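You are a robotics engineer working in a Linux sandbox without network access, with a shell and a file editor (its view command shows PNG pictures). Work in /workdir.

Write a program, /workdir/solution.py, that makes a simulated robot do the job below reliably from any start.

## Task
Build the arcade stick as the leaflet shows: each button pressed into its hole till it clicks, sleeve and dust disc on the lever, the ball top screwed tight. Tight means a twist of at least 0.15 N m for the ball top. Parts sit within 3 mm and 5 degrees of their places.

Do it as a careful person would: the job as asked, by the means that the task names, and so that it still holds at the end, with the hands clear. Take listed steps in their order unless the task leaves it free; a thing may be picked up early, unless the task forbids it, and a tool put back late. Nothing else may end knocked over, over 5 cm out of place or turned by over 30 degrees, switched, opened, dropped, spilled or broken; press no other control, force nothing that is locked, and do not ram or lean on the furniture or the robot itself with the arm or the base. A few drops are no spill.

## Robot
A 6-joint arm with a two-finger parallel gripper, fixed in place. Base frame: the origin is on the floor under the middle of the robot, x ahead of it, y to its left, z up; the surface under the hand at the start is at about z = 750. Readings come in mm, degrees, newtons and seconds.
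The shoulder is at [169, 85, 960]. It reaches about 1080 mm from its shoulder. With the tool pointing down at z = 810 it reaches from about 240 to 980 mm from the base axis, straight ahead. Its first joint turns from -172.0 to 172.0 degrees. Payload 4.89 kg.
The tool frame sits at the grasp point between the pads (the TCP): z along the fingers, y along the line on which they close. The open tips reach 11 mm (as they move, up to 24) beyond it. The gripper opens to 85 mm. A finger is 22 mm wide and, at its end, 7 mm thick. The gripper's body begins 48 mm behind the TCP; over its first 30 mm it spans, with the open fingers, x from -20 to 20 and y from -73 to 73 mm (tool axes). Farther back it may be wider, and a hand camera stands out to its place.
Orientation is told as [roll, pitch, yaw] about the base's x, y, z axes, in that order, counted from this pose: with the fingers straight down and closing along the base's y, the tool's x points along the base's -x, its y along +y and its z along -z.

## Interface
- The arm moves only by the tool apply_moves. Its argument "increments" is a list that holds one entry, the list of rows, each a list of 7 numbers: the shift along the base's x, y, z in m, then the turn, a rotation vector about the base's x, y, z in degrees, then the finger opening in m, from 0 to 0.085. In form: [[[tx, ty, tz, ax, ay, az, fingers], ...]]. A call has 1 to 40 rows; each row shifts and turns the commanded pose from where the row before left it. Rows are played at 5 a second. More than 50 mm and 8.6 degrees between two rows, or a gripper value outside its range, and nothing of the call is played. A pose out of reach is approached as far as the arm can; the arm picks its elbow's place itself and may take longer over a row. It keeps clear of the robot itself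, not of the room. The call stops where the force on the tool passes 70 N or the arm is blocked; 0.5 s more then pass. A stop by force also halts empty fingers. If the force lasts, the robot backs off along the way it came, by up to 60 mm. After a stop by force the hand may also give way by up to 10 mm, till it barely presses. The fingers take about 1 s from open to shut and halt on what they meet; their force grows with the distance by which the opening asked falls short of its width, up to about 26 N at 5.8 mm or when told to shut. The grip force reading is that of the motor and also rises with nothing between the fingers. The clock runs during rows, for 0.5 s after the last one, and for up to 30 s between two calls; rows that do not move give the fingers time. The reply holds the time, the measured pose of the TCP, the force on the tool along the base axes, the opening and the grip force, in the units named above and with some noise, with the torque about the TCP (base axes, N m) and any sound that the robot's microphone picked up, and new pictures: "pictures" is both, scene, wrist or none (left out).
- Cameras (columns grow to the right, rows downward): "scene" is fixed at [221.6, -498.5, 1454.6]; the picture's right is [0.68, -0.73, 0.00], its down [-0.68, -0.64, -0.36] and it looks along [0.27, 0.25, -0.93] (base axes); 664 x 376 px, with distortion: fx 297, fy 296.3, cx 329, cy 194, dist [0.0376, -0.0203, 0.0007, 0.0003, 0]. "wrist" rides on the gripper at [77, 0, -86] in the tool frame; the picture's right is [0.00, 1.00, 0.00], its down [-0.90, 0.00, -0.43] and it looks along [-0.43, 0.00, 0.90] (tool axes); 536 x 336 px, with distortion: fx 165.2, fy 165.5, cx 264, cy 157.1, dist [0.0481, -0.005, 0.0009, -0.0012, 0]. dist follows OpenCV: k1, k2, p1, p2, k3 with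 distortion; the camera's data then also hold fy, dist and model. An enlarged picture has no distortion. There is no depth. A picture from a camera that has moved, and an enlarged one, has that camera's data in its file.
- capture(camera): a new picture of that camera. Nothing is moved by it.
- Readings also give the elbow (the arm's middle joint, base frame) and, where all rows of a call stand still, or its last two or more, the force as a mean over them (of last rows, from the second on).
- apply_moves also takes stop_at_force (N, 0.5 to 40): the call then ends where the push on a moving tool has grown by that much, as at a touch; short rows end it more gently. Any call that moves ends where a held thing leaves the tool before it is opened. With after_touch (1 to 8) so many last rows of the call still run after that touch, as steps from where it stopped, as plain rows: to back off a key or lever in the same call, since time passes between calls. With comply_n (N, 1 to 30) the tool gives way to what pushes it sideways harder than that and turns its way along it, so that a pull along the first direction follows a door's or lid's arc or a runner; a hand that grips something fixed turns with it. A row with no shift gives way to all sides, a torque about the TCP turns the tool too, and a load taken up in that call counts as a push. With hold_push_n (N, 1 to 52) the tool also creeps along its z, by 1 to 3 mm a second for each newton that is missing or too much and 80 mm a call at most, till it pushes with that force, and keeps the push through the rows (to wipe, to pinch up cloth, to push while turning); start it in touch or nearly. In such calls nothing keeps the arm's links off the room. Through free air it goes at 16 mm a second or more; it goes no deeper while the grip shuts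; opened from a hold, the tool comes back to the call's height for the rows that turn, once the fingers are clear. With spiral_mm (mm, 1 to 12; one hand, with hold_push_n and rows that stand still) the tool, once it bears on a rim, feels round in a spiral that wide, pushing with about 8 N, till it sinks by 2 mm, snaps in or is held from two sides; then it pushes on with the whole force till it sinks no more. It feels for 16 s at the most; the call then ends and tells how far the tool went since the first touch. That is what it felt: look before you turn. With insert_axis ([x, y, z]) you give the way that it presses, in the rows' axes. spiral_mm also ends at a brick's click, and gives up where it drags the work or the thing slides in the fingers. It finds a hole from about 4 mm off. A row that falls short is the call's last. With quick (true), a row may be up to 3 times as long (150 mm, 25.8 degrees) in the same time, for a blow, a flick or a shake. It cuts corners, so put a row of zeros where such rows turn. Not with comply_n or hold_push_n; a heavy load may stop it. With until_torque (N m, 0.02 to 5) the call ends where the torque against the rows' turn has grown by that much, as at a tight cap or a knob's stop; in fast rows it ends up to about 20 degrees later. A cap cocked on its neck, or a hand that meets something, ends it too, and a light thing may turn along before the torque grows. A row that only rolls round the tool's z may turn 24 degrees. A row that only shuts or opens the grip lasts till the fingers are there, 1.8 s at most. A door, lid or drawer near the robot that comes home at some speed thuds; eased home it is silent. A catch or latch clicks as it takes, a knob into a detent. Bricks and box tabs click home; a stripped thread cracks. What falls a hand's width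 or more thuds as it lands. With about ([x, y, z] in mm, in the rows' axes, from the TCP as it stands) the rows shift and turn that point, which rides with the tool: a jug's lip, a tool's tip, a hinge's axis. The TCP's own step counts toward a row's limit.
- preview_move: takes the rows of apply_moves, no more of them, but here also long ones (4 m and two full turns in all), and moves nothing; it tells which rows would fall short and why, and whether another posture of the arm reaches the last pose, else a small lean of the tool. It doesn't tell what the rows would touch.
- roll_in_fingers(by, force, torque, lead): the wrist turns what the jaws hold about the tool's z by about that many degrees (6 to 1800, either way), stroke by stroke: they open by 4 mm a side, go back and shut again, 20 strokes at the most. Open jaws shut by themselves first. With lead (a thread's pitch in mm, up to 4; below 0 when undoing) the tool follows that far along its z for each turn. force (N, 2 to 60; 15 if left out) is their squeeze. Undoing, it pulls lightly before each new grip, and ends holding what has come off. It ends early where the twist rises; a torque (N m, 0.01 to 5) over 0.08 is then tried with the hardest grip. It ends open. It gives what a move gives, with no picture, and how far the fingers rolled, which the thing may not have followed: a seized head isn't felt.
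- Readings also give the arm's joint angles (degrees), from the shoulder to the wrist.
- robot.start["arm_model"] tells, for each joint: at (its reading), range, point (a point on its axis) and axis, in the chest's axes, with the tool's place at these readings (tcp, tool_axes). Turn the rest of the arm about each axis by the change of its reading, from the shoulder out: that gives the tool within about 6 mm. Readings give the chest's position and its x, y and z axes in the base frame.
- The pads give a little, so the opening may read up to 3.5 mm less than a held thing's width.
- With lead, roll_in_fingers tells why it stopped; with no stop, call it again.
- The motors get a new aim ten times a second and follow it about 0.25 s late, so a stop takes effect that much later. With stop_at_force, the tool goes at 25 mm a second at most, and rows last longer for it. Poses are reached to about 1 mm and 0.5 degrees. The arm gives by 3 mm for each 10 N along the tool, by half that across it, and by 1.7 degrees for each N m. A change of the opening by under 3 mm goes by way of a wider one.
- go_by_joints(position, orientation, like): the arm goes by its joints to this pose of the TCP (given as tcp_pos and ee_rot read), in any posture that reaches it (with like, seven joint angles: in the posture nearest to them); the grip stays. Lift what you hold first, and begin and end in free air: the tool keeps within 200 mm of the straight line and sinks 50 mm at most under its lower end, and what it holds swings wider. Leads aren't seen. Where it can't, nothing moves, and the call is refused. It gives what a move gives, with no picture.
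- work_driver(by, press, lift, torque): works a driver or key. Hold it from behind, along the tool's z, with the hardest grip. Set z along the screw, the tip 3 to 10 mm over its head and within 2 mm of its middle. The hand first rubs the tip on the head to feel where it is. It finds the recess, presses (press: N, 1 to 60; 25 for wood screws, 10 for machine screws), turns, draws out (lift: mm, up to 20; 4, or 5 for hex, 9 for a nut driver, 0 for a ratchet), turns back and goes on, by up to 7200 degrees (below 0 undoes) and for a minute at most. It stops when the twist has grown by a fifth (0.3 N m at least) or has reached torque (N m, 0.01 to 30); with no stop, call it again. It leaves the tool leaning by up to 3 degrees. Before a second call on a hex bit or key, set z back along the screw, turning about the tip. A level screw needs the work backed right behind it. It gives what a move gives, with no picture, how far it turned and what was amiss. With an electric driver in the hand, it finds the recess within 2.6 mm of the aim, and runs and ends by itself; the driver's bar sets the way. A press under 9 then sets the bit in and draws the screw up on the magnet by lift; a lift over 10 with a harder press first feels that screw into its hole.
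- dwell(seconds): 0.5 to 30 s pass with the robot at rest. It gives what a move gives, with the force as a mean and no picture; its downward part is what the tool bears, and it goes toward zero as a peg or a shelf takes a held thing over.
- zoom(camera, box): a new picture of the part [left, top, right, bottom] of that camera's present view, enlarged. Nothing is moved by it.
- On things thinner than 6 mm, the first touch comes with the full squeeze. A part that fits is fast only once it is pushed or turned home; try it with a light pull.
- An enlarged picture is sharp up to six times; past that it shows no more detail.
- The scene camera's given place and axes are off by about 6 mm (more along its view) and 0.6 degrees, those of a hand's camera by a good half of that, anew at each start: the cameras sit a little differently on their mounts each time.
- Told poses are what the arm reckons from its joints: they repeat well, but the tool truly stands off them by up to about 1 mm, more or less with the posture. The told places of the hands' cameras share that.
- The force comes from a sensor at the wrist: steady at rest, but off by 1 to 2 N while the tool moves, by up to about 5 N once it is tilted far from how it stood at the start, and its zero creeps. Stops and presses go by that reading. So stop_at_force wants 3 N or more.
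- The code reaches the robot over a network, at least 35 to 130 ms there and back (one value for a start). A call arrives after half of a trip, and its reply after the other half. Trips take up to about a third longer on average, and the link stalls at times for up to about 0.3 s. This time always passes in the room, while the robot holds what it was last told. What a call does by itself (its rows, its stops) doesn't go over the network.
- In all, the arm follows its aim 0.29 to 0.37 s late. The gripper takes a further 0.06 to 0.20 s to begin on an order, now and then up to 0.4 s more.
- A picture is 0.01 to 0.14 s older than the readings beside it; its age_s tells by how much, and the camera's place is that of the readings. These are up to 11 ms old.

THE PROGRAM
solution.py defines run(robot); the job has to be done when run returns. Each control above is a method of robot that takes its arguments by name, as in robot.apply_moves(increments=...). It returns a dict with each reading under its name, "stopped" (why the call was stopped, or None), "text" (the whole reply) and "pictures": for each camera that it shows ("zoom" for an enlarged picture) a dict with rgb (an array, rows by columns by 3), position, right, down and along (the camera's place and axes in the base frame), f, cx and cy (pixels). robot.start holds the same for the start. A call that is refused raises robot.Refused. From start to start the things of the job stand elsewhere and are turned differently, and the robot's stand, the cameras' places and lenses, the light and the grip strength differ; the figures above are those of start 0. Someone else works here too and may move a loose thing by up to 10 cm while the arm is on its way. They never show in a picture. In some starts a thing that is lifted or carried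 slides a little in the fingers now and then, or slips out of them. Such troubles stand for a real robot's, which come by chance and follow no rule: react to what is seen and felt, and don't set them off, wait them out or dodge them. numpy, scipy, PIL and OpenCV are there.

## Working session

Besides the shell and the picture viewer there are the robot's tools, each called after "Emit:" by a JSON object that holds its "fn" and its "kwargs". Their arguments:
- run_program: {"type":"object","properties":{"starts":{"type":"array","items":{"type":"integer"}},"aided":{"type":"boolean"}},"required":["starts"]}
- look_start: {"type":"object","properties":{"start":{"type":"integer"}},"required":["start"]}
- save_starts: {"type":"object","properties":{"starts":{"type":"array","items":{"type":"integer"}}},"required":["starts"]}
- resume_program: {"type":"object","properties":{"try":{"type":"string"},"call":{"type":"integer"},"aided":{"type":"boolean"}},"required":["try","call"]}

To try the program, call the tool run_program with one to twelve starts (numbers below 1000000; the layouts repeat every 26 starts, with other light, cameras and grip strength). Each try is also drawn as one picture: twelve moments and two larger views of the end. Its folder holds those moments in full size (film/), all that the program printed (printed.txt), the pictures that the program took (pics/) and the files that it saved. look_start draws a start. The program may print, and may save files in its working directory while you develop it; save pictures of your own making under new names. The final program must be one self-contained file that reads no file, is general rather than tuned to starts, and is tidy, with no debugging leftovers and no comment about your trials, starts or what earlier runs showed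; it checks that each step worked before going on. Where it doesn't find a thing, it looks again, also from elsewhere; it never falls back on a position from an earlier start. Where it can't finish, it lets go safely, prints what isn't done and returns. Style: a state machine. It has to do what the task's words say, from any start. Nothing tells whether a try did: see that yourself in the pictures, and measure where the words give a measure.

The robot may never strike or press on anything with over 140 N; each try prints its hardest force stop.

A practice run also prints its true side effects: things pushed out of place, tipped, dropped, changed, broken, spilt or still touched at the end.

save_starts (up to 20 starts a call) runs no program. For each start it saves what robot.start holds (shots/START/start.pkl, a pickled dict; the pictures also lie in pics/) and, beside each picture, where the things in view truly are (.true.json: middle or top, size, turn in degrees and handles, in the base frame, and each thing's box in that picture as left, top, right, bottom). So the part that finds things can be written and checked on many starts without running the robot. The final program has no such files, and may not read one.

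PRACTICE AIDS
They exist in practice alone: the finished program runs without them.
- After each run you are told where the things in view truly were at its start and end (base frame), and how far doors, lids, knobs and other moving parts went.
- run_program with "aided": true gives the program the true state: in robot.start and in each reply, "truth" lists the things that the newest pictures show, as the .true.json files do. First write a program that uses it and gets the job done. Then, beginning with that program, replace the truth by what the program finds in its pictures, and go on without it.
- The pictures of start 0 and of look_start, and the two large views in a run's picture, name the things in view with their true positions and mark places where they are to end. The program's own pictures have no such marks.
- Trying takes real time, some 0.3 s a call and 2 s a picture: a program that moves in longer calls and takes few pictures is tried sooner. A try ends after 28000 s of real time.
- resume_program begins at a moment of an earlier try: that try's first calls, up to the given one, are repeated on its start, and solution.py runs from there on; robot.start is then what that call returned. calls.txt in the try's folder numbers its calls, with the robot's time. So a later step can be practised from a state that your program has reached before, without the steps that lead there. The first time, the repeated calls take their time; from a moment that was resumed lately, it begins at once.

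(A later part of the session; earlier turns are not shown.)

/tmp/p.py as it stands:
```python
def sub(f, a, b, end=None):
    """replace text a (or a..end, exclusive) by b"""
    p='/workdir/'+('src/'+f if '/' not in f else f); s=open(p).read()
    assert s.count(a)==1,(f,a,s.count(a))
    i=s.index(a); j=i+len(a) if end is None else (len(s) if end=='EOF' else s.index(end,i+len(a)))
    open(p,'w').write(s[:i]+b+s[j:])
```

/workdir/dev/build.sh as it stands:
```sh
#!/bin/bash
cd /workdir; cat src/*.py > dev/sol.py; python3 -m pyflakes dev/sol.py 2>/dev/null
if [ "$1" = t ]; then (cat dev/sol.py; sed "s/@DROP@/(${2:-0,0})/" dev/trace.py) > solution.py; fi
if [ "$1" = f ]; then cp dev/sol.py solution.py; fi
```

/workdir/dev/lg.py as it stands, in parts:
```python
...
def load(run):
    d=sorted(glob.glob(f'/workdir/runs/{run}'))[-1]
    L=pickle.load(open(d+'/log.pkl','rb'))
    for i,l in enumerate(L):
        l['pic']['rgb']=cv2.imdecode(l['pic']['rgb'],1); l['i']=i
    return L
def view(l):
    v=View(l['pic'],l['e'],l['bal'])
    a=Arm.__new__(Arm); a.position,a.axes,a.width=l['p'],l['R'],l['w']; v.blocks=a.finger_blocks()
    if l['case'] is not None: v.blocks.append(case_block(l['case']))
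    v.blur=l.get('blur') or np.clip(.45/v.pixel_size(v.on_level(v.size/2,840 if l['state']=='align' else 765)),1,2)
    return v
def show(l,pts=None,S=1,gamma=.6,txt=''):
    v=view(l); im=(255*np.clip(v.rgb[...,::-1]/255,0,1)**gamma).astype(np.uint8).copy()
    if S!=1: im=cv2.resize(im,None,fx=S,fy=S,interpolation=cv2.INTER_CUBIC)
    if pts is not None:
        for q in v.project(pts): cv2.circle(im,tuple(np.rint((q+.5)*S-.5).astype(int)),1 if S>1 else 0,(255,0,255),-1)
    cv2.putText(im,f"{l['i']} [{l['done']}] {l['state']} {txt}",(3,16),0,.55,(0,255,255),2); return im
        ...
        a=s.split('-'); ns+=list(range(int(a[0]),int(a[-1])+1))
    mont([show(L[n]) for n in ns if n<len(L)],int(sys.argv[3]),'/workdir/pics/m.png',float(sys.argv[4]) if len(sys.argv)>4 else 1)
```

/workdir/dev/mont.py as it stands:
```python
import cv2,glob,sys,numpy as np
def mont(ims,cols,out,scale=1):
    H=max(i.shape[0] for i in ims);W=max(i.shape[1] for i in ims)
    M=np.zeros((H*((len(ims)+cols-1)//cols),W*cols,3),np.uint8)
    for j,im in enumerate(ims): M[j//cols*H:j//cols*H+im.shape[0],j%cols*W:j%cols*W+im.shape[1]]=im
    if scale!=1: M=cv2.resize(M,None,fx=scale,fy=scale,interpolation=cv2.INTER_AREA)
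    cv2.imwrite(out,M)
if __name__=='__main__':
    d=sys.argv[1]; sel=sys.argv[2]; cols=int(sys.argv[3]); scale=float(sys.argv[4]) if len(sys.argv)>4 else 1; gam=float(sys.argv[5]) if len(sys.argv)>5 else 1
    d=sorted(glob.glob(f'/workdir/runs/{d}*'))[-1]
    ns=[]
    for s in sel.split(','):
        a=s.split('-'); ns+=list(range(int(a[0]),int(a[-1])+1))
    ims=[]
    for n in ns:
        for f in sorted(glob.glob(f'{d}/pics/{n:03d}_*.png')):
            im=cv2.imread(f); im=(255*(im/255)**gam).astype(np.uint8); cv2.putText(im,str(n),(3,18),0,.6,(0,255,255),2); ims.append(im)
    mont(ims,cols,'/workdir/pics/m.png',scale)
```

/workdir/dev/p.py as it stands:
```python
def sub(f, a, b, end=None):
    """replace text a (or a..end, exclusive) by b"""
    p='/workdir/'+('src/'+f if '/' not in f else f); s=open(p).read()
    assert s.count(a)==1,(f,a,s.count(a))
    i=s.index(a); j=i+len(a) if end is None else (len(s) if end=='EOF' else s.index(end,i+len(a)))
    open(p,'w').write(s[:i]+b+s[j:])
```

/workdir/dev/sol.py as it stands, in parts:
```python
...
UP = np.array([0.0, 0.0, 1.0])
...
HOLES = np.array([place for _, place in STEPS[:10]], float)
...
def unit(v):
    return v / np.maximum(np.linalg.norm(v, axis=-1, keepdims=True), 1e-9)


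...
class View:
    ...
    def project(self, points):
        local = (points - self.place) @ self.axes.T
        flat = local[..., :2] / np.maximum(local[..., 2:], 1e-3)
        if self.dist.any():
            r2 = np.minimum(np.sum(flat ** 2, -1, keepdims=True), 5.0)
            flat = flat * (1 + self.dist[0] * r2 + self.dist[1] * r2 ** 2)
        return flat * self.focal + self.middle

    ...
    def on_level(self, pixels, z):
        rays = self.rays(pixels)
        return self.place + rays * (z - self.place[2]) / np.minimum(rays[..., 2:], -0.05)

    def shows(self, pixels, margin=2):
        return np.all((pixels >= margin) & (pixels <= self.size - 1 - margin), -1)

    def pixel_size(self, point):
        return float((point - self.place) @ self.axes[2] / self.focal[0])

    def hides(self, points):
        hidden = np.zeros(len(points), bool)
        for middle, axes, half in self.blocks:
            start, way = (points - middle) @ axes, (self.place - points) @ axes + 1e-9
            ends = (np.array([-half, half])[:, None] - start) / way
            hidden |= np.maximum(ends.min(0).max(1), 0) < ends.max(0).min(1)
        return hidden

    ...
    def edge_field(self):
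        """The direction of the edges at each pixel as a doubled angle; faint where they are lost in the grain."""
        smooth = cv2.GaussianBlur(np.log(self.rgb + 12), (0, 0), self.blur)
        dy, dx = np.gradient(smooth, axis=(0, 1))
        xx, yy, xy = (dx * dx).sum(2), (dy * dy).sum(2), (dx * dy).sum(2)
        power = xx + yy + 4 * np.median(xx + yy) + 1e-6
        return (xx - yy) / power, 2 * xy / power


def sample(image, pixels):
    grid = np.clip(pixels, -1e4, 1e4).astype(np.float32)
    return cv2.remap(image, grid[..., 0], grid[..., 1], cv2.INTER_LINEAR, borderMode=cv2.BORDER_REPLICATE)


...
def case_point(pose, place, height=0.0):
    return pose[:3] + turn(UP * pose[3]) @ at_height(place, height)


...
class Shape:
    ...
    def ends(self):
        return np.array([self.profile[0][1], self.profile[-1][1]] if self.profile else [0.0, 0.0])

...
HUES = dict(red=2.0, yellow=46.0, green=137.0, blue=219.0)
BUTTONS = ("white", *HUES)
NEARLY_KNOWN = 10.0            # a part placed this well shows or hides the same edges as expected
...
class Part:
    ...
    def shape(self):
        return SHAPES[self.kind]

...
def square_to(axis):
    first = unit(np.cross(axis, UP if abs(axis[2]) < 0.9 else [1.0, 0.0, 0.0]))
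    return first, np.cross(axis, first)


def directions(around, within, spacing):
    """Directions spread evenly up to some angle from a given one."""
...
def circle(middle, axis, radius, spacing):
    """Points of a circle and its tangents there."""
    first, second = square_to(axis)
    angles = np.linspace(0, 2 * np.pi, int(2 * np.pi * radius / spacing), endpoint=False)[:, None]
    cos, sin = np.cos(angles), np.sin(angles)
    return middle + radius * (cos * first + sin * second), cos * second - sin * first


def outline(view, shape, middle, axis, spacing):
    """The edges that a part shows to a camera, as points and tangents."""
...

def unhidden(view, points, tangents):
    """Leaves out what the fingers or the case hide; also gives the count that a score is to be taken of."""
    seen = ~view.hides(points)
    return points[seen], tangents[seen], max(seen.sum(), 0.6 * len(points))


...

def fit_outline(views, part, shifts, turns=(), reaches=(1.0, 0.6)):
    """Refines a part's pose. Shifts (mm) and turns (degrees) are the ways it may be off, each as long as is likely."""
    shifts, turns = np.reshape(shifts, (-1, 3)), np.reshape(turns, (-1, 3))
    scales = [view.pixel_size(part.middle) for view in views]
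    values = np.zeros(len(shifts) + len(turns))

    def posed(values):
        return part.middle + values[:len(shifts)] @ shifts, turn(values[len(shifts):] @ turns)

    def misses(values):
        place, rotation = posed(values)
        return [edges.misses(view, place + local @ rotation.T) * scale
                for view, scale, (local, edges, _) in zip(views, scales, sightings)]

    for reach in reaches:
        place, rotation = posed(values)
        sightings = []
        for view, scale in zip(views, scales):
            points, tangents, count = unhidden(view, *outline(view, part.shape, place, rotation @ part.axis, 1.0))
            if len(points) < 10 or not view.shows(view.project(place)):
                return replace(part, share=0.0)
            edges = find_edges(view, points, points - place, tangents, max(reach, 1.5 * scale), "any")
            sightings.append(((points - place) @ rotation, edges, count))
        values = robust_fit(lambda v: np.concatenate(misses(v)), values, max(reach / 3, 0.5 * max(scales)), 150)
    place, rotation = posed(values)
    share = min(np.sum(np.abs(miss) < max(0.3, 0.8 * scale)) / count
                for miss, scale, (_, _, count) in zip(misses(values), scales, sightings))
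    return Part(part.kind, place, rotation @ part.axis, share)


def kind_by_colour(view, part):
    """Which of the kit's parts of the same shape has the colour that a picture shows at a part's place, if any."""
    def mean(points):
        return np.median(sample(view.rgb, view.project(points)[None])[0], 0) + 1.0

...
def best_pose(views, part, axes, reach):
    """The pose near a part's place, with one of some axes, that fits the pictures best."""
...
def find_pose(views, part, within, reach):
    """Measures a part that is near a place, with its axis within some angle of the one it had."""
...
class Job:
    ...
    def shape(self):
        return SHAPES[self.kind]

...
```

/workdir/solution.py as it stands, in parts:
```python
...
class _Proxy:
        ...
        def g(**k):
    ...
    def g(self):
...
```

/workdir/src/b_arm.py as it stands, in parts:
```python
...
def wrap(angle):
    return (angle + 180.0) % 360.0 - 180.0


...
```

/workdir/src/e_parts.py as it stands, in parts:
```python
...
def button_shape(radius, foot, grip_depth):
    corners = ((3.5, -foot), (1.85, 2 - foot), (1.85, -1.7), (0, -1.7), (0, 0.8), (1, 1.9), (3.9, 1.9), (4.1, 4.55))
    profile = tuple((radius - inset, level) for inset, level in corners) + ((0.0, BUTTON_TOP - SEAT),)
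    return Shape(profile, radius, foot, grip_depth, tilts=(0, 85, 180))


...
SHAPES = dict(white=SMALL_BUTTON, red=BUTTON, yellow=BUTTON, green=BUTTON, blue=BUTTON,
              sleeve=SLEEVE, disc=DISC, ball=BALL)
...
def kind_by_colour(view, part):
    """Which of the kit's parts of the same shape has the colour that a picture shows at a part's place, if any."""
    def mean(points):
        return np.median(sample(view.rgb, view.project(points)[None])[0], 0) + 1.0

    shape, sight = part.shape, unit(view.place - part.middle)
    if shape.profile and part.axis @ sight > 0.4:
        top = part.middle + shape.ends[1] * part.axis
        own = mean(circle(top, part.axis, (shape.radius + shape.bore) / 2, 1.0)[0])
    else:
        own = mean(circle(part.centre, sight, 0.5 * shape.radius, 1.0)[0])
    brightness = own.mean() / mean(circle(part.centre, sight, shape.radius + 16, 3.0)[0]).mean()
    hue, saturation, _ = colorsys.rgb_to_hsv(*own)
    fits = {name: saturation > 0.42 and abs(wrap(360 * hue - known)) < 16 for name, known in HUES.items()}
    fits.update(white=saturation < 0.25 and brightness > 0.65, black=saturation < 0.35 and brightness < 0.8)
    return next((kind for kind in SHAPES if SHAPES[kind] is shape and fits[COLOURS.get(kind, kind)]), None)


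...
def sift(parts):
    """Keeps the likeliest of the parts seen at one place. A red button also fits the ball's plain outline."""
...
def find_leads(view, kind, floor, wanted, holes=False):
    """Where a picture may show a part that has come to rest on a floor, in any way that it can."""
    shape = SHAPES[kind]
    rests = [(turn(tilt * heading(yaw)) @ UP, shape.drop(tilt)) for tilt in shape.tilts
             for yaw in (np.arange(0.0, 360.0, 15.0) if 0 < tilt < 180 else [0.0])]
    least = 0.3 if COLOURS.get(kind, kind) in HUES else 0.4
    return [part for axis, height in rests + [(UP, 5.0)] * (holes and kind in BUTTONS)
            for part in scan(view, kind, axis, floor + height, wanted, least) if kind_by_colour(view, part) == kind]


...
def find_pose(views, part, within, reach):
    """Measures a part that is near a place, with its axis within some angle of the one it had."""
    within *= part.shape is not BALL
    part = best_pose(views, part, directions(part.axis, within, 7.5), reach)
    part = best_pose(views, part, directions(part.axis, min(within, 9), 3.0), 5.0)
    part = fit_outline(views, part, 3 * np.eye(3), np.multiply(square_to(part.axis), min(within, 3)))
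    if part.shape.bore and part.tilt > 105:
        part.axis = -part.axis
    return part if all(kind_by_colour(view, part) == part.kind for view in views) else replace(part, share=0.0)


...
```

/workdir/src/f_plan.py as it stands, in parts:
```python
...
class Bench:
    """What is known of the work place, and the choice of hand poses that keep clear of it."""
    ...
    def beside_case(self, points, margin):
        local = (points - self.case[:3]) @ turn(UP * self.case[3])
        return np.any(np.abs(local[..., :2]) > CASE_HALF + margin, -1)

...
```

```bash
cd /workdir && nproc && free -g | head -2 && cat > dev/mkset.py <<'E'
from lg import *
def kind_of(t):
    n=t['name']
    for k,s in dict(white='small white',sleeve='lever sleeve',disc='dust disc',ball='ball top',red='red arc',yellow='yellow arc',green='green arc',blue='blue arc').items():
        if s in n: return k
pos=[];neg=[];wide=[]
for s in (42,43,44,47,48,50):
    L=load(f'017_start{s}')
    for i,l in enumerate(L):
        l['run']=s
        l['true']=[(kind_of(t),np.array(t['centre']),t['tilt']) for t in l['truth'] or [] if kind_of(t)]
        case=[t for t in l['truth'] or [] if 'stick case' in t['name']]
        if case and l['case'] is not None and np.linalg.norm(np.array(case[0]['centre'][:2])-l['case'][:2])>5: l['case']=np.r_[case[0]['centre'][:2],l['case'][2],l['case'][3]]
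        l['truth']=None
        if 'close' in l:
            k,c=l['close']; t=[x for x in l['true'] if x[0]==k and np.linalg.norm(x[1]-c)<6]
            if t: l['t']=t[0]; pos.append(l)
        elif l['state'] in('data','round'): wide.append(l)
for s,P in ((32,[347,828,763.]),(33,[610,227,763.])):
    L=load(f'014_start{s}')
    for l in L:
        l['run']=s
        if l['state']=='search' and l.get('height')==100 and l['done']==1:
            v=view(l)
            if np.linalg.norm(l['target']-P)<25 and (s==32 or l['i']>80): l['t']=('white',np.array(P),85); pos.append(l)
            elif l.get('found') and l['found'][0][4]==1 and l['found'][0][3]>.4 and np.linalg.norm(l['target']-P)>60: neg.append(l)
pickle.dump((pos,neg,wide),open('/workdir/dev/set.pkl','wb'))
print(len(pos),len(neg),len(wide))
from collections import Counter
print(Counter((l['t'][0],int(round(l['t'][2],-1))) for l in pos))
E
python3 dev/mkset.py
```

```text
2
               total        used        free      shared  buff/cache   available
Mem:               3           0           3           0           0           3
217 125 321
Counter({('white', 80): 29, ('green', 80): 16, ('yellow', 80): 16, ('sleeve', 0): 16, ('disc', 0): 12, ('blue', 80): 12, ('white', 0): 12, ('red', 0): 12, ('white', 180): 8, ('sleeve', 90): 8, ('ball', 120): 8, ('green', 0): 8, ('ball', 140): 8, ('disc', 180): 8, ('red', 80): 8, ('white', 60): 4, ('ball', 60): 4, ('red', 180): 4, ('blue', 100): 4, ('yellow', 180): 4, ('disc', 10): 4, ('blue', 0): 4, ('white', 140): 4, ('yellow', 0): 4})
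```

```bash
cd /workdir && cat > dev/t2.py <<'E'
from lg import *
pos,neg,wide=pickle.load(open('/workdir/dev/set.pkl','rb'))
seen=set(); ims=[]
for n,l in enumerate(pos):
    key=(l['run'],tuple(l['t'][1].round(-1)))
    if key in seen or (l['t'][0] not in('white','sleeve','disc') and l['t'][2] in (0,)) or l['t'][0]=='ball': continue
    seen.add(key); v=view(l); c=np.rint(v.project(l['t'][1])).astype(int)
    im=(255*np.clip(v.rgb[...,::-1]/255,0,1)**.6).astype(np.uint8); im=cv2.copyMakeBorder(im,100,100,100,100,0)
    im=im[c[1]+10:c[1]+190,c[0]+10:c[0]+190].copy(); cv2.putText(im,f"{n} t{l['t'][2]:.0f}",(3,14),0,.5,(0,255,255),1); ims.append(im)
mont(ims,10,'/workdir/pics/m.png',.85)
E
python3 dev/t2.py
```

```text
(no output)
```

View /workdir/pics/m.png

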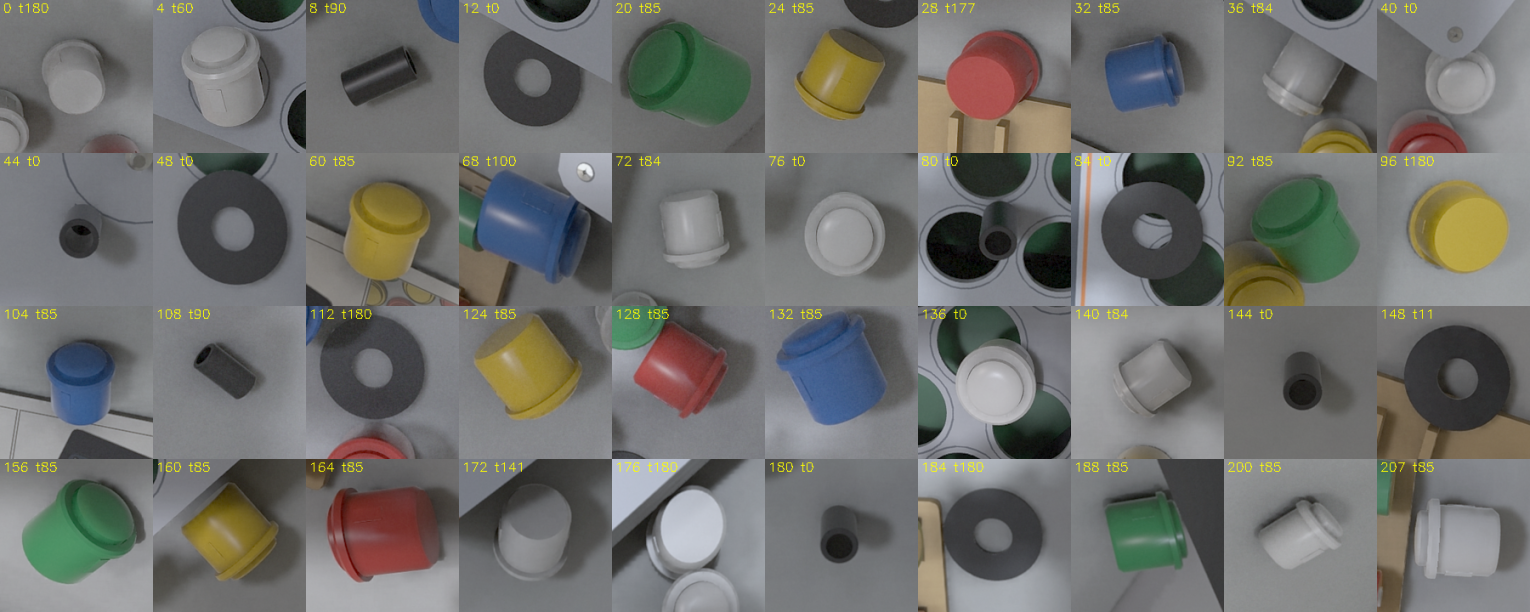

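```bash
cd /workdir && cat > dev/t3.py <<'E'
import sys,time
from lg import *
import sol
from multiprocessing import Pool
cv2.setNumThreads(1)
pos,neg,wide=pickle.load(open('/workdir/dev/set.pkl','rb')); del wide
def field(v,c,widen):
    smooth=cv2.GaussianBlur(np.log(v.rgb+12),(0,0),v.blur)
    dy,dx=np.gradient(smooth,axis=(0,1))
    xx,yy,xy=(dx*dx).sum(2),(dy*dy).sum(2),(dx*dy).sum(2)
    p=xx+yy+1e-9; m=np.sqrt(p)
    base=cv2.GaussianBlur(m,(0,0),3*v.blur)
    ex=np.maximum(m-c*base,0)**2
    s=ex/(ex+2*np.median(p)+(.15*base)**2)
    f=[(xx-yy)/p*s,2*xy/p*s]
    return [cv2.GaussianBlur(x,(0,0),widen) if widen else x for x in f]
def field2(v,k):
    lg=np.log(v.rgb+12)
    smooth=cv2.GaussianBlur(lg,(0,0),v.blur)-cv2.GaussianBlur(lg,(0,0),k*v.blur)
    dy,dx=np.gradient(smooth,axis=(0,1))
    xx,yy,xy=(dx*dx).sum(2),(dy*dy).sum(2),(dx*dy).sum(2)
    p=xx+yy; p=p+4*np.median(p)+.5*cv2.GaussianBlur(p,(0,0),3*v.blur)+1e-9
    return (xx-yy)/p,2*xy/p
VAR={'0':None,'a':lambda v:field(v,.8,0),'b':lambda v:field(v,.6,0),'c':lambda v:field(v,.8,1),'d':lambda v:field2(v,3)}
def job(a):
    isp,n=a; l=(pos if isp else neg)[n]; kind=l['t'][0] if isp else 'white'
    c=l['t'][1]+[4,-4,0] if isp else l['target']
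    out=[]
    v=view(l); cache={}
    real=sol.outline
    def cached(view_,shape,mid,ax,sp):
        k=(tuple(mid),tuple(ax),sp)
        if k not in cache: cache[k]=real(view_,shape,mid,ax,sp)
        return cache[k]
    sol.outline=cached
    for name in sys.argv[1].split(','):
        v=view(l)
        if VAR[name]: v.__dict__['edge_field']=VAR[name](v)
        p=Part(kind,c,UP); p.middle=c-p.shape.ends.mean()*UP
        b=best_pose([v],p,directions(UP,180,10),20)
        b2=best_pose([v],b,directions(b.axis,9,3.),5)
        f=fit_outline([v],b2,3*np.eye(3),np.multiply(square_to(b2.axis),3))
        err=np.linalg.norm(v.on_level(v.project(f.centre),c[2])-l['t'][1]) if isp else 0
        t=l['t'][2] if isp else 0; te=abs(f.tilt-t) if kind not in('sleeve','disc') else min(abs(f.tilt-t),abs(180-f.tilt-t))
        out.append((b2.share,f.share,err,te))
    sol.outline=real
    return out
if __name__=='__main__':
    P=[n for n,l in enumerate(pos) if l['t'][0] in('white',) or (l['t'][0]!='ball' and n%4==0)]
    N=list(range(0,len(neg),4))
    t=time.time()
    with Pool(2) as pool: R=np.array(pool.map(job,[(1,n) for n in P]+[(0,n) for n in N],1))
    print('time',time.time()-t); pickle.dump((P,N,R),open('/workdir/dev/t3.pkl','wb'))
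    W=np.array([pos[n]['t'][0]=='white' for n in P])
    for k,name in enumerate(sys.argv[1].split(',')):
        r=R[:len(P),k]; g=R[len(P):,k]; ok=(r[:,2]<3.5)&(r[:,3]<12)
        print(name,'ok white',ok[W].sum(),'/',W.sum(),'other',ok[~W].sum(),'/',(~W).sum(),'| score pos',np.percentile(r[ok&W,0],[5,25,50]),'neg',np.percentile(g[:,0],[50,90,100]),'| share pos',np.percentile(r[ok&W,1],[5,25,50]),'neg',np.percentile(g[:,1],[50,90,100]))
        print('   bad',[P[i] for i in np.nonzero(~ok)[0]])
E
OMP_NUM_THREADS=1 OPENBLAS_NUM_THREADS=1 python3 dev/t3.py 0,a,b,c,d
```

```text
time 541.9545583724976
0 ok white 20 / 57 other 21 / 35 | score pos [0.68 0.75 0.8 ] neg [0.62 0.82 0.89] | share pos [0.59 0.63 0.73] neg [0.45 0.56 0.69]
   bad [12, 36, 37, 38, 39, 40, 41, 48, 68, 72, 73, 74, 75, 77, 84, 92, 108, 112, 120, 124, 128, 132, 139, 140, 141, 142, 143, 148, 160, 172, 173, 174, 178, 179, 188, 200, 201, 202, 203, 204, 205, 206, 207, 208, 209, 210, 212, 213, 214, 215, 216]
a ok white 42 / 57 other 23 / 35 | score pos [0.41 0.5  0.56] neg [0.48 0.58 0.71] | share pos [0.54 0.61 0.69] neg [0.49 0.58 0.68]
   bad [4, 7, 12, 32, 37, 38, 48, 68, 92, 108, 112, 120, 124, 128, 132, 140, 141, 160, 177, 178, 179, 200, 201, 202, 206, 207, 214]
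b ok white 33 / 57 other 21 / 35 | score pos [0.47 0.58 0.66] neg [0.52 0.62 0.76] | share pos [0.52 0.67 0.72] neg [0.49 0.56 0.68]
   bad [7, 12, 32, 37, 38, 39, 40, 48, 68, 72, 73, 77, 92, 108, 112, 120, 124, 128, 132, 140, 141, 142, 144, 160, 174, 177, 178, 179, 188, 200, 201, 202, 203, 204, 206, 207, 208, 209]
c ok white 35 / 57 other 21 / 35 | score pos [0.34 0.42 0.5 ] neg [0.41 0.51 0.63] | share pos [0.51 0.6  0.69] neg [0.48 0.55 0.68]
   bad [4, 6, 7, 12, 32, 37, 38, 39, 40, 48, 68, 84, 92, 108, 112, 120, 124, 128, 132, 139, 140, 141, 142, 160, 177, 178, 179, 188, 201, 202, 203, 204, 206, 207, 208, 209]
d ok white 40 / 57 other 25 / 35 | score pos [0.42 0.46 0.5 ] neg [0.44 0.54 0.65] | share pos [0.55 0.62 0.69] neg [0.48 0.57 0.68]
   bad [4, 6, 7, 12, 37, 38, 40, 43, 48, 79, 84, 92, 108, 112, 120, 124, 128, 132, 139, 176, 177, 178, 179, 200, 207, 214, 215]
```

```bash
cd /workdir && cat > dev/t4.py <<'E'
from t3 import *
P,N,R=pickle.load(open('/workdir/dev/t3.pkl','rb'))
ims=[]
for n in (12,32,48,68,92,108,112,120,124,128,132,160,37,140,177,200,207,4):
    l=pos[n]; v=view(l); v.__dict__['edge_field']=field(v,.8,0); kind=l['t'][0]; c=l['t'][1]+[4,-4,0]
    p=Part(kind,c,UP); p.middle=c-p.shape.ends.mean()*UP
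    b=best_pose([v],p,directions(UP,180,10),20); b=best_pose([v],b,directions(b.axis,9,3.),5)
    f=fit_outline([v],b,3*np.eye(3),np.multiply(square_to(b.axis),3))
    pts=unhidden(v,*outline(v,f.shape,f.middle,f.axis,1.))[0]
    im=show(l,pts,2); q=np.rint(2*v.project(l['t'][1])).astype(int); im=cv2.copyMakeBorder(im,200,200,200,200,0)
    h=int(2*30/v.pixel_size(c)); im=cv2.resize(im[q[1]+200-h:q[1]+200+h,q[0]+200-h:q[0]+200+h],(250,250),interpolation=cv2.INTER_AREA)
    cv2.putText(im,f"{n} t{l['t'][2]:.0f}>{f.tilt:.0f} {b.share:.2f} {f.share:.2f} e{np.linalg.norm(v.on_level(v.project(f.centre),c[2])-l['t'][1]):.1f}",(3,14),0,.45,(0,255,255),1); ims.append(im)
mont(ims,6,'/workdir/pics/m.png',1)
E
python3 dev/t4.py
```

```text
(no output)
```

View /workdir/pics/m.png

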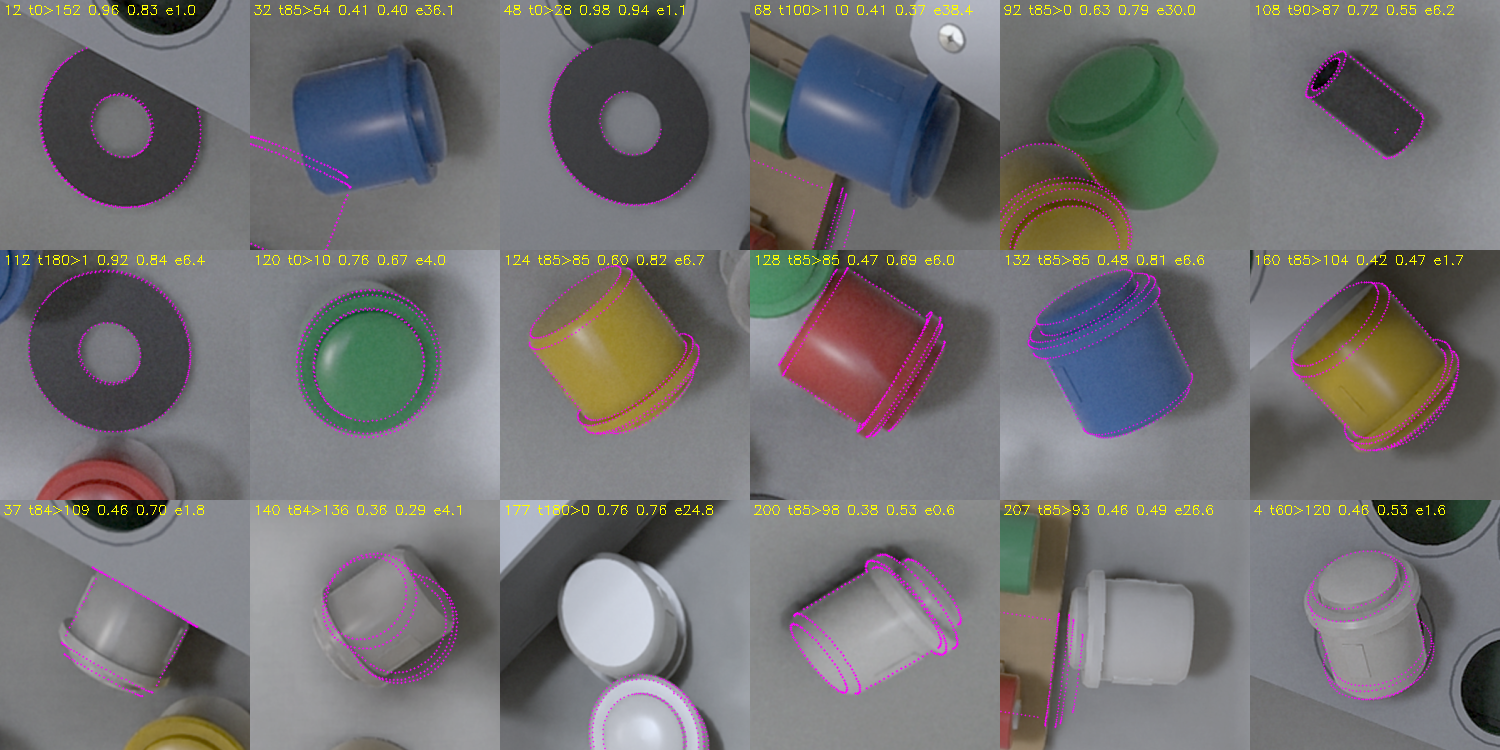

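```bash
cd /workdir && python3 - <<'E'
import sys; sys.path.insert(0,'/workdir/dev')
from p import sub
sub('c_view.py','        """The direction of the edges at each pixel','''        """The direction of the edges at each pixel as a complex doubled angle; faint in mere shading or grain."""
        dy, dx = np.gradient(cv2.GaussianBlur(np.log(self.rgb + 12), (0, 0), self.blur), axis=(0, 1))
        power = (dx * dx + dy * dy).sum(2) + 1e-9
        slope = np.sqrt(power)
        shading = cv2.GaussianBlur(slope, (0, 0), 3 * self.blur)
        ridge = np.maximum(slope - 0.8 * shading, 0) ** 2
        return ((dx + 1j * dy) ** 2).sum(2) / power * ridge / (ridge + 2 * np.median(power) + (0.15 * shading) ** 2)


''',end='def sample(')
sub('e_parts.py','def unhidden(','''def seen_outline(view, shape, middle, axis, spacing, placed=True):
    """A part's outline with weights and, as in the edge field, directions.

    All directions weigh alike, so that a straight edge cannot pass for the part. If its place is nearly known,
    what the fingers or the case hide is left out.
    """
    points, tangents = outline(view, shape, middle, axis, spacing)
    ways = -unit(view.project(points + 0.1 * tangents) - view.project(points)).dot([1, 1j]) ** 2
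    weights = 1 / (1 + 0.9 * np.real(ways * ways.mean().conjugate()))
    seen = ~view.hides(points) if placed else weights > 0
    return points[seen], tangents[seen], ways[seen], weights[seen] / max(weights[seen].sum(), 0.6 * weights.sum())


def match_outline(view, shape, middle, axis, reach, least):
    """Slides a part's outline over the picture. Returns the places where it fits, each with how well (0 to 1)."""
    points, _, ways, weights = seen_outline(view, shape, middle, axis, 1.5, reach <= NEARLY_KNOWN)
    centre = view.project(middle)
    if len(points) < 10 or not view.shows(centre, -40):
        return []
    offsets = np.rint(view.project(points) - centre).astype(int)
    half, span = np.abs(offsets).max(), int(reach / view.pixel_size(middle)) + 2
    corner = np.rint(centre).astype(int) - span - half
    size = 2 * (span + half) + 1
    kernel = np.zeros((2 * half + 1, 2 * half + 1), np.complex64)
    np.add.at(kernel, (offsets[:, 1] + half, offsets[:, 0] + half), ways * weights)
    patch = cv2.warpAffine(as_channels(view.edge_field), np.c_[np.eye(2), -corner], (size, size), flags=cv2.INTER_NEAREST)
    score = cv2.matchTemplate(patch, as_channels(kernel), cv2.TM_CCORR)
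    rows, columns = np.nonzero((score >= least) & (score == maximum_filter(score, half)))
    places = view.on_level(corner + half + np.c_[columns, rows], middle[2])
    return sorted(zip(score[rows, columns].tolist(), places), key=lambda match: -match[0])


def as_channels(image):
    return image.astype(np.complex64, copy=False)[..., None].view(np.float32)


''',end='def fit_outline(')
sub('e_parts.py','''            points, tangents, count = unhidden(view, *outline(view, part.shape, place, rotation @ part.axis, 1.0))
''','''            points, tangents, _, weights = seen_outline(view, part.shape, place, rotation @ part.axis, 1.0)
''')
sub('e_parts.py','rotation, edges, count))','rotation, edges, weights[edges.found]))')
sub('e_parts.py','''    share = min(np.sum(np.abs(miss) < max(0.3, 0.8 * scale)) / count
                for miss, scale, (_, _, count) in zip''','''    share = min(weights[np.abs(miss) < max(0.3, 0.8 * scale)].sum()
                for miss, scale, (_, _, weights) in zip''')
E
dev/build.sh; cat > dev/t5.py <<'E'
import sys,time
from lg import *
import sol
from multiprocessing import Pool
cv2.setNumThreads(1)
pos,neg,wide=pickle.load(open('/workdir/dev/set.pkl','rb')); del wide,neg
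try: NP=pickle.load(open('/workdir/dev/negpairs.pkl','rb'))
except FileNotFoundError:
    NP=[]
    for s,P in ((32,[347,828,763.]),(33,[610,227,763.])):
        L=load(f'014_start{s}')
        NP+=[(L[l['i']-1],l) for l in L if l.get('found') and l['found'][0][4]==2 and l['done']==1 and np.linalg.norm(l['target']-P)>60 and l['i']>(30 if s==32 else 80)][::3]
    pickle.dump(NP,open('/workdir/dev/negpairs.pkl','wb'))
def agree(v,p):
    pts,_,ways,w=seen_outline(v,p.shape,p.middle,p.axis,1.)
    if len(pts)<5: return 0
    f=sample(as_channels(v.edge_field),v.project(pts)[None])[0]
    return np.sum(w*(f[:,0]*ways.real+f[:,1]*ways.imag))
def job(a):
    isp,n=a; ls=pos[n:n+2] if isp else NP[n]; kind=ls[0]['t'][0] if isp else 'white'
    vs=[view(l) for l in ls]; c=ls[0]['t'][1]+[4,-4,0] if isp else ls[0]['target']
    p=Part(kind,c,UP); p.middle=c-p.shape.ends.mean()*UP
    f=find_pose(vs,p,180,15)
    err=np.linalg.norm(f.centre-ls[0]['t'][1]) if isp else 0
    t=ls[0]['t'][2] if isp else 0; te=abs(f.tilt-t) if kind not in('sleeve','disc') else min(abs(f.tilt-t),abs(180-f.tilt-t))
    return f.share,min(agree(v,f) for v in vs),err,te,f.tilt,*f.middle,*f.axis
if __name__=='__main__':
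    P=[n for n,l in enumerate(pos[:200]) if n%2==0 and (l['t'][0]=='white' or (l['t'][0]!='ball' and n%4==0)) and l['run']!=47]
    t=time.time()
    with Pool(2) as pool: R=np.array(pool.map(job,[(1,n) for n in P]+[(0,n) for n in range(len(NP))],1))
    print('time',time.time()-t); pickle.dump((P,R),open('/workdir/dev/t5.pkl','wb'))
    r=R[:len(P)]; ok=(r[:,2]<4)&(r[:,3]<10)
    for k in ('white','sleeve','disc','c'):
        print(k,' '.join(f"{n}:{x[0]:.2f}/{x[1]:.2f}"+('' if o else f"(BAD e{x[2]:.0f} t{x[3]:.0f})") for n,x,o in zip(P,r,ok) if pos[n]['t'][0]==k or (k=='c' and pos[n]['t'][0] in HUES)))
    print('neg',' '.join(f"{n}:{x[0]:.2f}/{x[1]:.2f}" for n,x in enumerate(R[len(P):]) if x[0]>.4),'of',len(NP))
E
OMP_NUM_THREADS=1 OPENBLAS_NUM_THREADS=1 python3 dev/t5.py
```

```text
time 291.3063688278198
white 0:0.59/0.59 2:0.46/0.55 4:0.74/0.54 6:0.77/0.47 36:0.56/0.44 38:0.66/0.44 40:0.57/0.54 42:0.67/0.58 72:0.61/0.44 74:0.62/0.54 76:0.76/0.62 78:0.65/0.61 136:0.57/0.50 138:0.54/0.52 140:0.59/0.46 142:0.45/0.32 172:0.51/0.41 174:0.61/0.42 176:0.54/0.59 178:0.40/0.49(BAD e23 t166)
sleeve 8:0.64/0.61 44:0.87/0.69 80:0.00/0.62 144:0.72/0.78 180:0.79/0.84
disc 12:0.46/0.77(BAD e6 t24) 48:0.87/0.94 84:0.78/0.85 148:0.75/0.68 184:0.77/0.77
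c 20:0.75/0.59 24:0.76/0.67 28:0.62/0.62 32:0.46/0.40 56:0.72/0.64 60:0.73/0.65 64:0.74/0.52 68:0.63/0.41 92:0.71/0.57 96:0.69/0.77 100:0.74/0.62 104:0.60/0.53 156:0.00/0.53 160:0.58/0.50 164:0.75/0.58 168:0.73/0.59 188:0.00/0.00(BAD e61 t70) 192:0.00/0.70 196:0.54/0.67
neg 0:0.58/0.54 2:0.61/0.61 4:0.51/0.40 8:0.75/0.64 9:0.47/0.42 13:0.57/0.45 18:0.67/0.63 21:0.48/0.46 25:0.45/0.58 27:0.73/0.59 29:0.72/0.59 of 31
```

```bash
cd /workdir && cat > dev/t6.py <<'E'
from t5 import *
P,R=pickle.load(open('/workdir/dev/t5.pkl','rb'))
def tile(l,kind,x,txt):
    v=view(l); f=Part(kind,x[5:8],x[8:11]); pts=seen_outline(v,f.shape,f.middle,f.axis,1.5)[0]
    im=show(l,pts,2); q=np.rint(2*v.project(f.centre)).astype(int).clip(0,[1070,670]); im=cv2.copyMakeBorder(im,300,300,300,300,0)
    h=min(int(2*30/v.pixel_size(f.centre)),290); im=cv2.resize(im[q[1]+300-h:q[1]+300+h,q[0]+300-h:q[0]+300+h],(240,240),interpolation=cv2.INTER_AREA)
    cv2.putText(im,f"{txt} t{f.tilt:.0f} z{f.centre[2]:.0f} {x[0]:.2f} {kind_by_colour(v,f)}",(3,14),0,.45,(0,255,255),1); return im
ims=[]
for n in map(int,sys.argv[1].split(',')):
    ims+=[tile(l,l['t'][0],R[P.index(n)],str(n)) for l in pos[n:n+2]]
for n in map(int,sys.argv[2].split(',')): ims.append(tile(NP[n][1],'white',R[len(P)+n],f'neg{n}'))
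mont(ims,6,'/workdir/pics/m.png',1)
E
python3 dev/t6.py 80,156,192,188,32,2 0,2,4,8,13,18,21,25,27,29
```

```text
(no output)
```

View /workdir/pics/m.png

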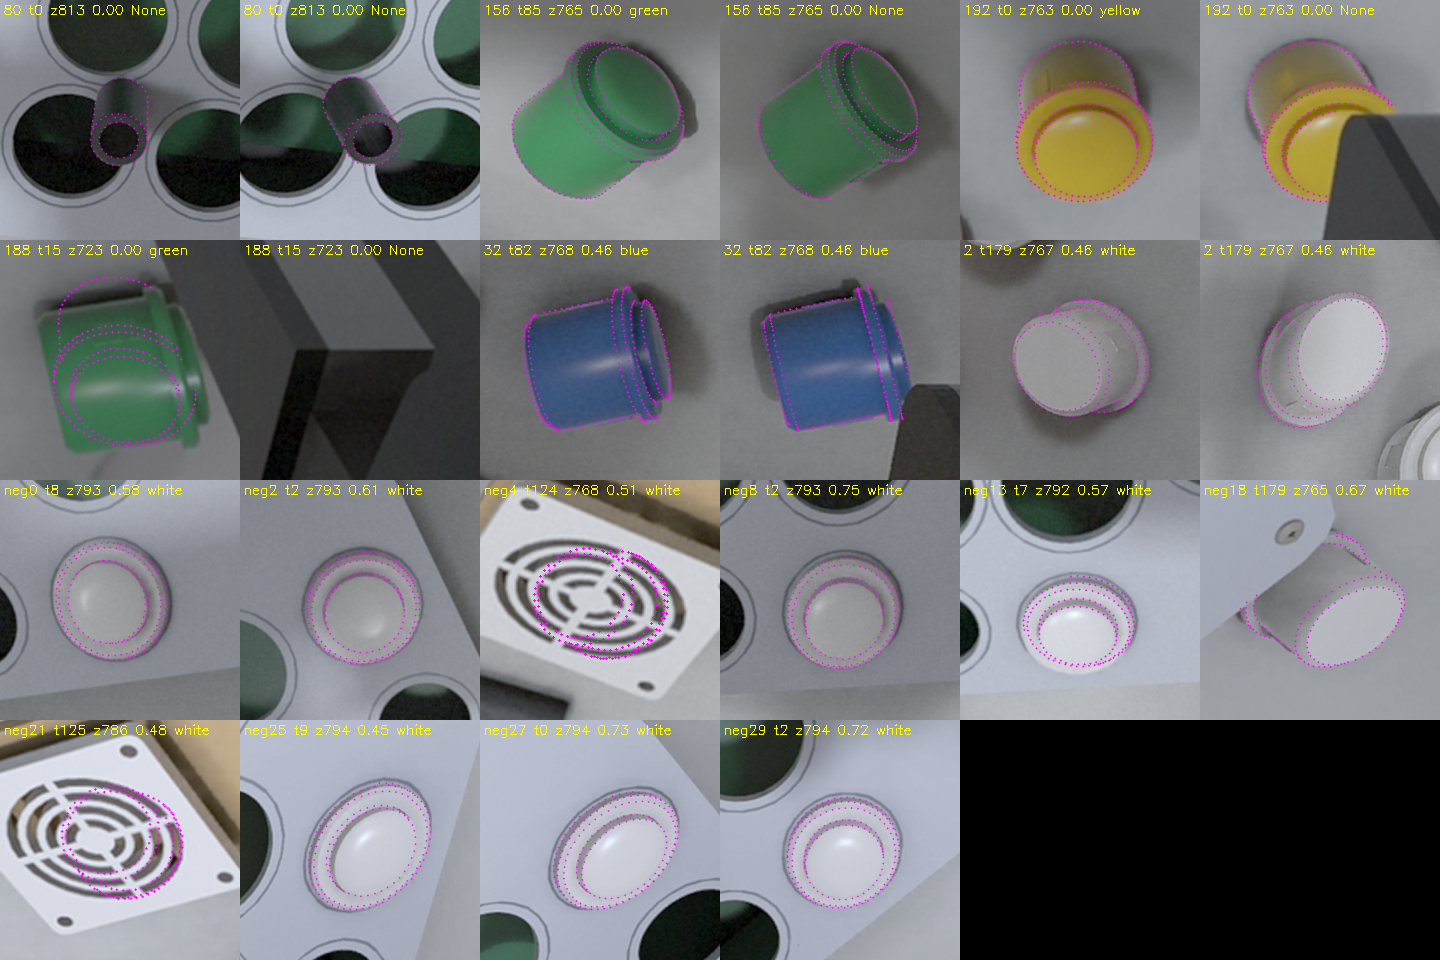

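```bash
cd /workdir && cat > dev/t7.py <<'E'
from t5 import *
import colorsys
P,R=pickle.load(open('/workdir/dev/t5.pkl','rb'))
def feats(view,part):
    def col(points):
        points=points[~view.hides(points)]
        return sample(view.rgb,view.project(points)[None])[0]+1 if len(points) else np.ones((1,3))
    shape,sight=part.shape,unit(view.place-part.middle)
    if shape.profile and part.axis@sight>.4:
        top=part.middle+shape.ends[1]*part.axis; own=col(circle(top,part.axis,(shape.radius+shape.bore)/2,1.)[0])
    else: own=col(circle(part.centre+shape.radius*sight,sight,.5*shape.radius,1.)[0])
    around=sample(view.rgb,view.project(circle(part.centre,sight,shape.radius+16,3.)[0])[None])[0].mean(1)
    h,s,_=colorsys.rgb_to_hsv(*np.median(own,0))
    return wrap(h*360),s,np.median(own.mean(1))/np.median(around),np.median(own.mean(1))/np.percentile(around,75),np.percentile(own.mean(1),15)/np.median(own.mean(1))
out={}
for i,x in enumerate(R):
    isp=i<len(P); ls=pos[P[i]:P[i]+2] if isp else NP[i-len(P)]; kind=ls[0]['t'][0] if isp else 'white'
    if isp and (x[2]>4 or x[3]>10): continue
    if not isp and i-len(P) in (0,2,8,9,13,18,25,27,29): continue
    f=Part(kind,x[5:8],x[8:11]); vs=[view(l) for l in ls]
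    g=[fit_outline([v],f,1.5*np.eye(3)) for v in vs]
    sh=np.mean([p.share for p in g]); ag=np.mean([agree(v,p) for v,p in zip(vs,g)])
    out.setdefault(kind if isp else 'neg',[]).append((sh,ag,*feats(vs[0],f))); out[kind if isp else 'neg'].append((sh,ag,*feats(vs[1],f)))
print('share agree hue sat bright bright75 even')
for k,v in out.items():
    v=np.array(v); print(k,len(v)); print('  min',v.min(0),' p15',np.percentile(v,15,axis=0),' max',v.max(0))
v=np.array(out['neg']); print(v[np.argsort(-v[:,1])[:8]])
E
python3 dev/t7.py
```

```text
share agree hue sat bright bright75 even
white 38
  min [   0.56    0.45 -156.18    0.01    0.88    0.74    0.63]  p15 [   0.61    0.48 -140.32    0.02    1.14    0.91    0.8 ]  max [ 0.84  0.65 30.23  0.12  2.41  2.13  0.98]
sleeve 10
  min [   0.73    0.67 -150.51    0.02    0.24    0.23    0.73]  p15 [   0.77    0.67 -139.85    0.02    0.25    0.23    0.81]  max [ 0.96  0.86 35.56  0.12  1.77  0.33  0.98]
green 8
  min [  0.75   0.59 125.97   0.39   0.29   0.28   0.8 ]  p15 [  0.75   0.59 132.17   0.51   0.4    0.37   0.84]  max [  0.78   0.66 139.61   0.6    0.62   0.49   0.94]
yellow 10
  min [ 0.7   0.58 43.22  0.74  0.62  0.6   0.47]  p15 [ 0.71  0.61 44.6   0.77  0.71  0.66  0.72]  max [ 0.8   0.78 48.07  0.84  0.89  0.86  0.97]
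red 10
  min [0.54 0.58 1.22 0.69 0.42 0.3  0.61]  p15 [0.6  0.6  1.42 0.7  0.51 0.32 0.68]  max [0.81 0.7  3.15 0.78 0.76 0.67 0.97]
blue 8
  min [   0.55    0.43 -141.88    0.61    0.38    0.3     0.42]  p15 [   0.55    0.43 -140.12    0.64    0.45    0.44    0.77]  max [   0.77    0.61 -138.58    0.73    0.74    0.66    0.98]
disc 8
  min [   0.78    0.78 -134.57    0.01    0.17    0.15    0.83]  p15 [   0.78    0.78 -130.17    0.02    0.23    0.17    0.88]  max [  0.98   0.95 141.09   0.1    0.62   0.59   0.96]
neg 44
  min [   0.01   -0.02 -142.1     0.      0.02    0.02    0.29]  p15 [   0.1     0.   -138.29    0.02    0.57    0.39    0.52]  max [  0.53   0.46 178.46   0.62   1.71   1.16   1.  ]
[[   0.51    0.46 -123.87    0.07    0.74    0.71    0.49]
 [   0.51    0.46 -136.47    0.1     1.23    1.16    0.51]
 [   0.51    0.42 -135.43    0.04    1.34    0.9     0.32]
 [   0.51    0.42 -125.98    0.03    0.97    0.71    0.54]
 [   0.53    0.42 -137.4     0.05    0.83    0.66    0.45]
 [   0.53    0.42 -131.06    0.05    0.83    0.62    0.46]
 [   0.42    0.35  -97.57    0.01    1.3     1.11    0.85]
 [   0.42    0.35 -130.67    0.01    1.25    1.11    0.77]]
```

```bash
cd /workdir && python3 - <<'E'
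import sys; sys.path.insert(0,'/workdir/dev')
from p import sub
sub('e_parts.py','    def mean(points):','''    def colours(points):
        return sample(view.rgb, view.project(points)[None])[0] + 1.0

    shape, sight = part.shape, unit(view.place - part.middle)
    if shape.profile and part.axis @ sight > 0.4:
        spots = circle(part.middle + shape.ends[1] * part.axis, part.axis, (shape.radius + shape.bore) / 2, 1.0)[0]
    else:
        spots = circle(part.centre + shape.radius * sight, sight, 0.5 * shape.radius, 1.0)[0]
    spots = spots[~view.hides(spots)]
    if len(spots) < 5:
        return None
    own, around = colours(spots), colours(circle(part.centre, sight, shape.radius + 16, 3.0)[0])
    hue, saturation, _ = colorsys.rgb_to_hsv(*np.median(own, 0))
    dim, bright = np.percentile(own.mean(1), [15, 50]) / np.percentile(around.mean(1), 75)
    fits = {name: saturation > 0.35 and abs(wrap(360 * hue - known)) < 16 for name, known in HUES.items()}
    fits.update(white=saturation < 0.2 and bright > 0.6 and dim > 0.55 * bright, black=saturation < 0.3 and bright < 0.72)
''',end='    return next((kind for kind in SHAPES')
sub('e_parts.py','tilts=(0, 85, 180))','tilts=(0, 85, 141, 180))')
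sub('e_parts.py','''    return part if all(kind_by_colour(view, part) == part.kind for view in views) else replace(part, share=0.0)
''','''    if part.kind not in [kind_by_colour(view, part) for view in views]:
        return replace(part, share=0.0)
    return replace(part, share=np.mean([fit_outline([view], part, 1.5 * np.eye(3)).share for view in views]))
''')
E
dev/build.sh; cat > dev/t8.py <<'E'
import sys,time
from lg import *
from multiprocessing import Pool
cv2.setNumThreads(1)
pos,neg,wide=pickle.load(open('/workdir/dev/set.pkl','rb')); del pos,neg
wide=[l for l in wide if l['run']!=47]
def job(n):
    l=wide[n]; v=view(l); b=Bench.__new__(Bench); b.case=l['case']; out=[]
    for kind in ('white','sleeve','disc','green','ball'):
        true=[t for t in l['true'] if t[0]==kind and v.shows(v.project(t[1]),25) and not v.hides(t[1][None])[0] and v.pixel_size(t[1])<1.1]
        if not true and kind!='white': continue
        t0=time.time()
        leads=sift(find_leads(v,kind,b.table,lambda p,d:b.beside_case(p,5-d))+find_leads(v,kind,b.panel,lambda p,d:~b.beside_case(p,10+d),True))
        def near(p,t): return np.linalg.norm(v.on_level(v.project(p.centre),t[1][2])-t[1])<12
        false=[p.share for p in leads if not any(near(p,t) for t in l['true'] if t[0]==kind)]
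        for t in true:
            s=max([p.share for p in leads if near(p,t)],default=0)
            out.append((kind,n,t[2],s,sum(f>s for f in false),v.pixel_size(t[1]),time.time()-t0))
        out.append(('F'+kind,n,false))
    return out
if __name__=='__main__':
    idx=[n for n,l in enumerate(wide) if l['state']=='data'][::2]
    t=time.time()
    with Pool(2) as pool: R=sum(pool.map(job,idx,1),[])
    print('time',time.time()-t,len(idx)); pickle.dump(R,open('/workdir/dev/t8.pkl','wb'))
    for k in ('white','sleeve','disc','green','ball'):
        r=np.array([x[1:] for x in R if x[0]==k]); f=[x[2] for x in R if x[0]=='F'+k]
        print(k,len(r),'found',(r[:,2]>0).sum(),'top3',((r[:,2]>0)&(r[:,3]<3)).sum(),'score p10,50',np.percentile(r[r[:,2]>0,2],[10,50]),'false/pic',np.mean([len(x) for x in f]).round(1),'top false',np.percentile([max(x,default=0) for x in f],[50,90]),'sec',r[:,5].mean().round(1))
        print('   missed',[(int(x[0]),int(x[1]),round(x[4],1)) for x in r if x[2]==0][:14])
E
sed -i 's/least = 0.3 if COLOURS.get(kind, kind) in HUES else 0.4/least = 0.25 if COLOURS.get(kind, kind) in HUES else 0.3/' src/e_parts.py; dev/build.sh
OMP_NUM_THREADS=1 OPENBLAS_NUM_THREADS=1 python3 dev/t8.py
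```

```text
time 512.120626449585 66
white 76 found 71 top3 68 score p10,50 [0.35 0.48] false/pic 3.0 top false [0.35 0.56] sec 9.5
   missed [(64, 84, np.float64(0.8)), (74, 84, np.float64(0.9)), (76, 84, np.float64(0.8)), (238, 180, np.float64(0.8)), (240, 180, np.float64(0.9))]
sleeve 35 found 35 top3 30 score p10,50 [0.41 0.56] false/pic 30.7 top false [0.51 0.58] sec 3.2
   missed []
disc 33 found 31 top3 31 score p10,50 [0.57 0.73] false/pic 2.7 top false [0.36 0.41] sec 0.2
   missed [(124, 0, np.float64(0.9)), (134, 0, np.float64(0.6))]
green 32 found 32 top3 32 score p10,50 [0.51 0.57] false/pic 3.5 top false [0.43 0.55] sec 10.0
   missed []
ball 20 found 20 top3 20 score p10,50 [0.56 0.7 ] false/pic 1.6 top false [0.65 0.84] sec 0.1
   missed []
```

```bash
cd /workdir && cat > dev/t9.py <<'E'
from t5 import *
pairs=[pos[n:n+2] for n in (4,6,80,82,136,138,84)]+[NP[n] for n in (0,2,13,25)]
def job(a):
    i,h,kind=a; ls=pairs[i]; vs=[view(l) for l in ls]
    c=case_point(ls[0]['case'],HOLES[h],5 if kind in BUTTONS else 8)
    f=find_pose(vs,Part(kind,c,UP),180,15)
    near=any(np.linalg.norm(t[1]-f.centre)<10 for t in ls[0].get('true',[]))
    return kind,i,h,round(float(f.share),2),int(f.tilt),int(f.centre[2]),near
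if __name__=='__main__':
    J=[]
    for i,ls in enumerate(pairs):
        vs=[view(l) for l in ls]
        hs=[h for h in range(1,10) if all(v.shows(v.project(case_point(ls[0]['case'],HOLES[h])),35) for v in vs)][:2]
        J+=[(i,h,k) for h in hs for k in ('green','sleeve','disc','white')[:(4 if h==hs[0] else 1)]]
    with Pool(2) as pool: R=pool.map(job,J,1)
    for k in ('green','sleeve','disc','white'): print(k,[r[1:-1] for r in R if r[0]==k and r[3]>.3 and not r[-1]],'of',sum(r[0]==k for r in R))
E
OMP_NUM_THREADS=1 OPENBLAS_NUM_THREADS=1 python3 dev/t9.py
```

```text
green [(4, 3, 0.41, 135, 800), (8, 4, 0.41, 31, 799)] of 22
sleeve [(3, 2, 0.44, 49, 796)] of 11
disc [(9, 1, 0.5, 52, 805)] of 11
white [(4, 2, 0.52, 163, 826)] of 11
```

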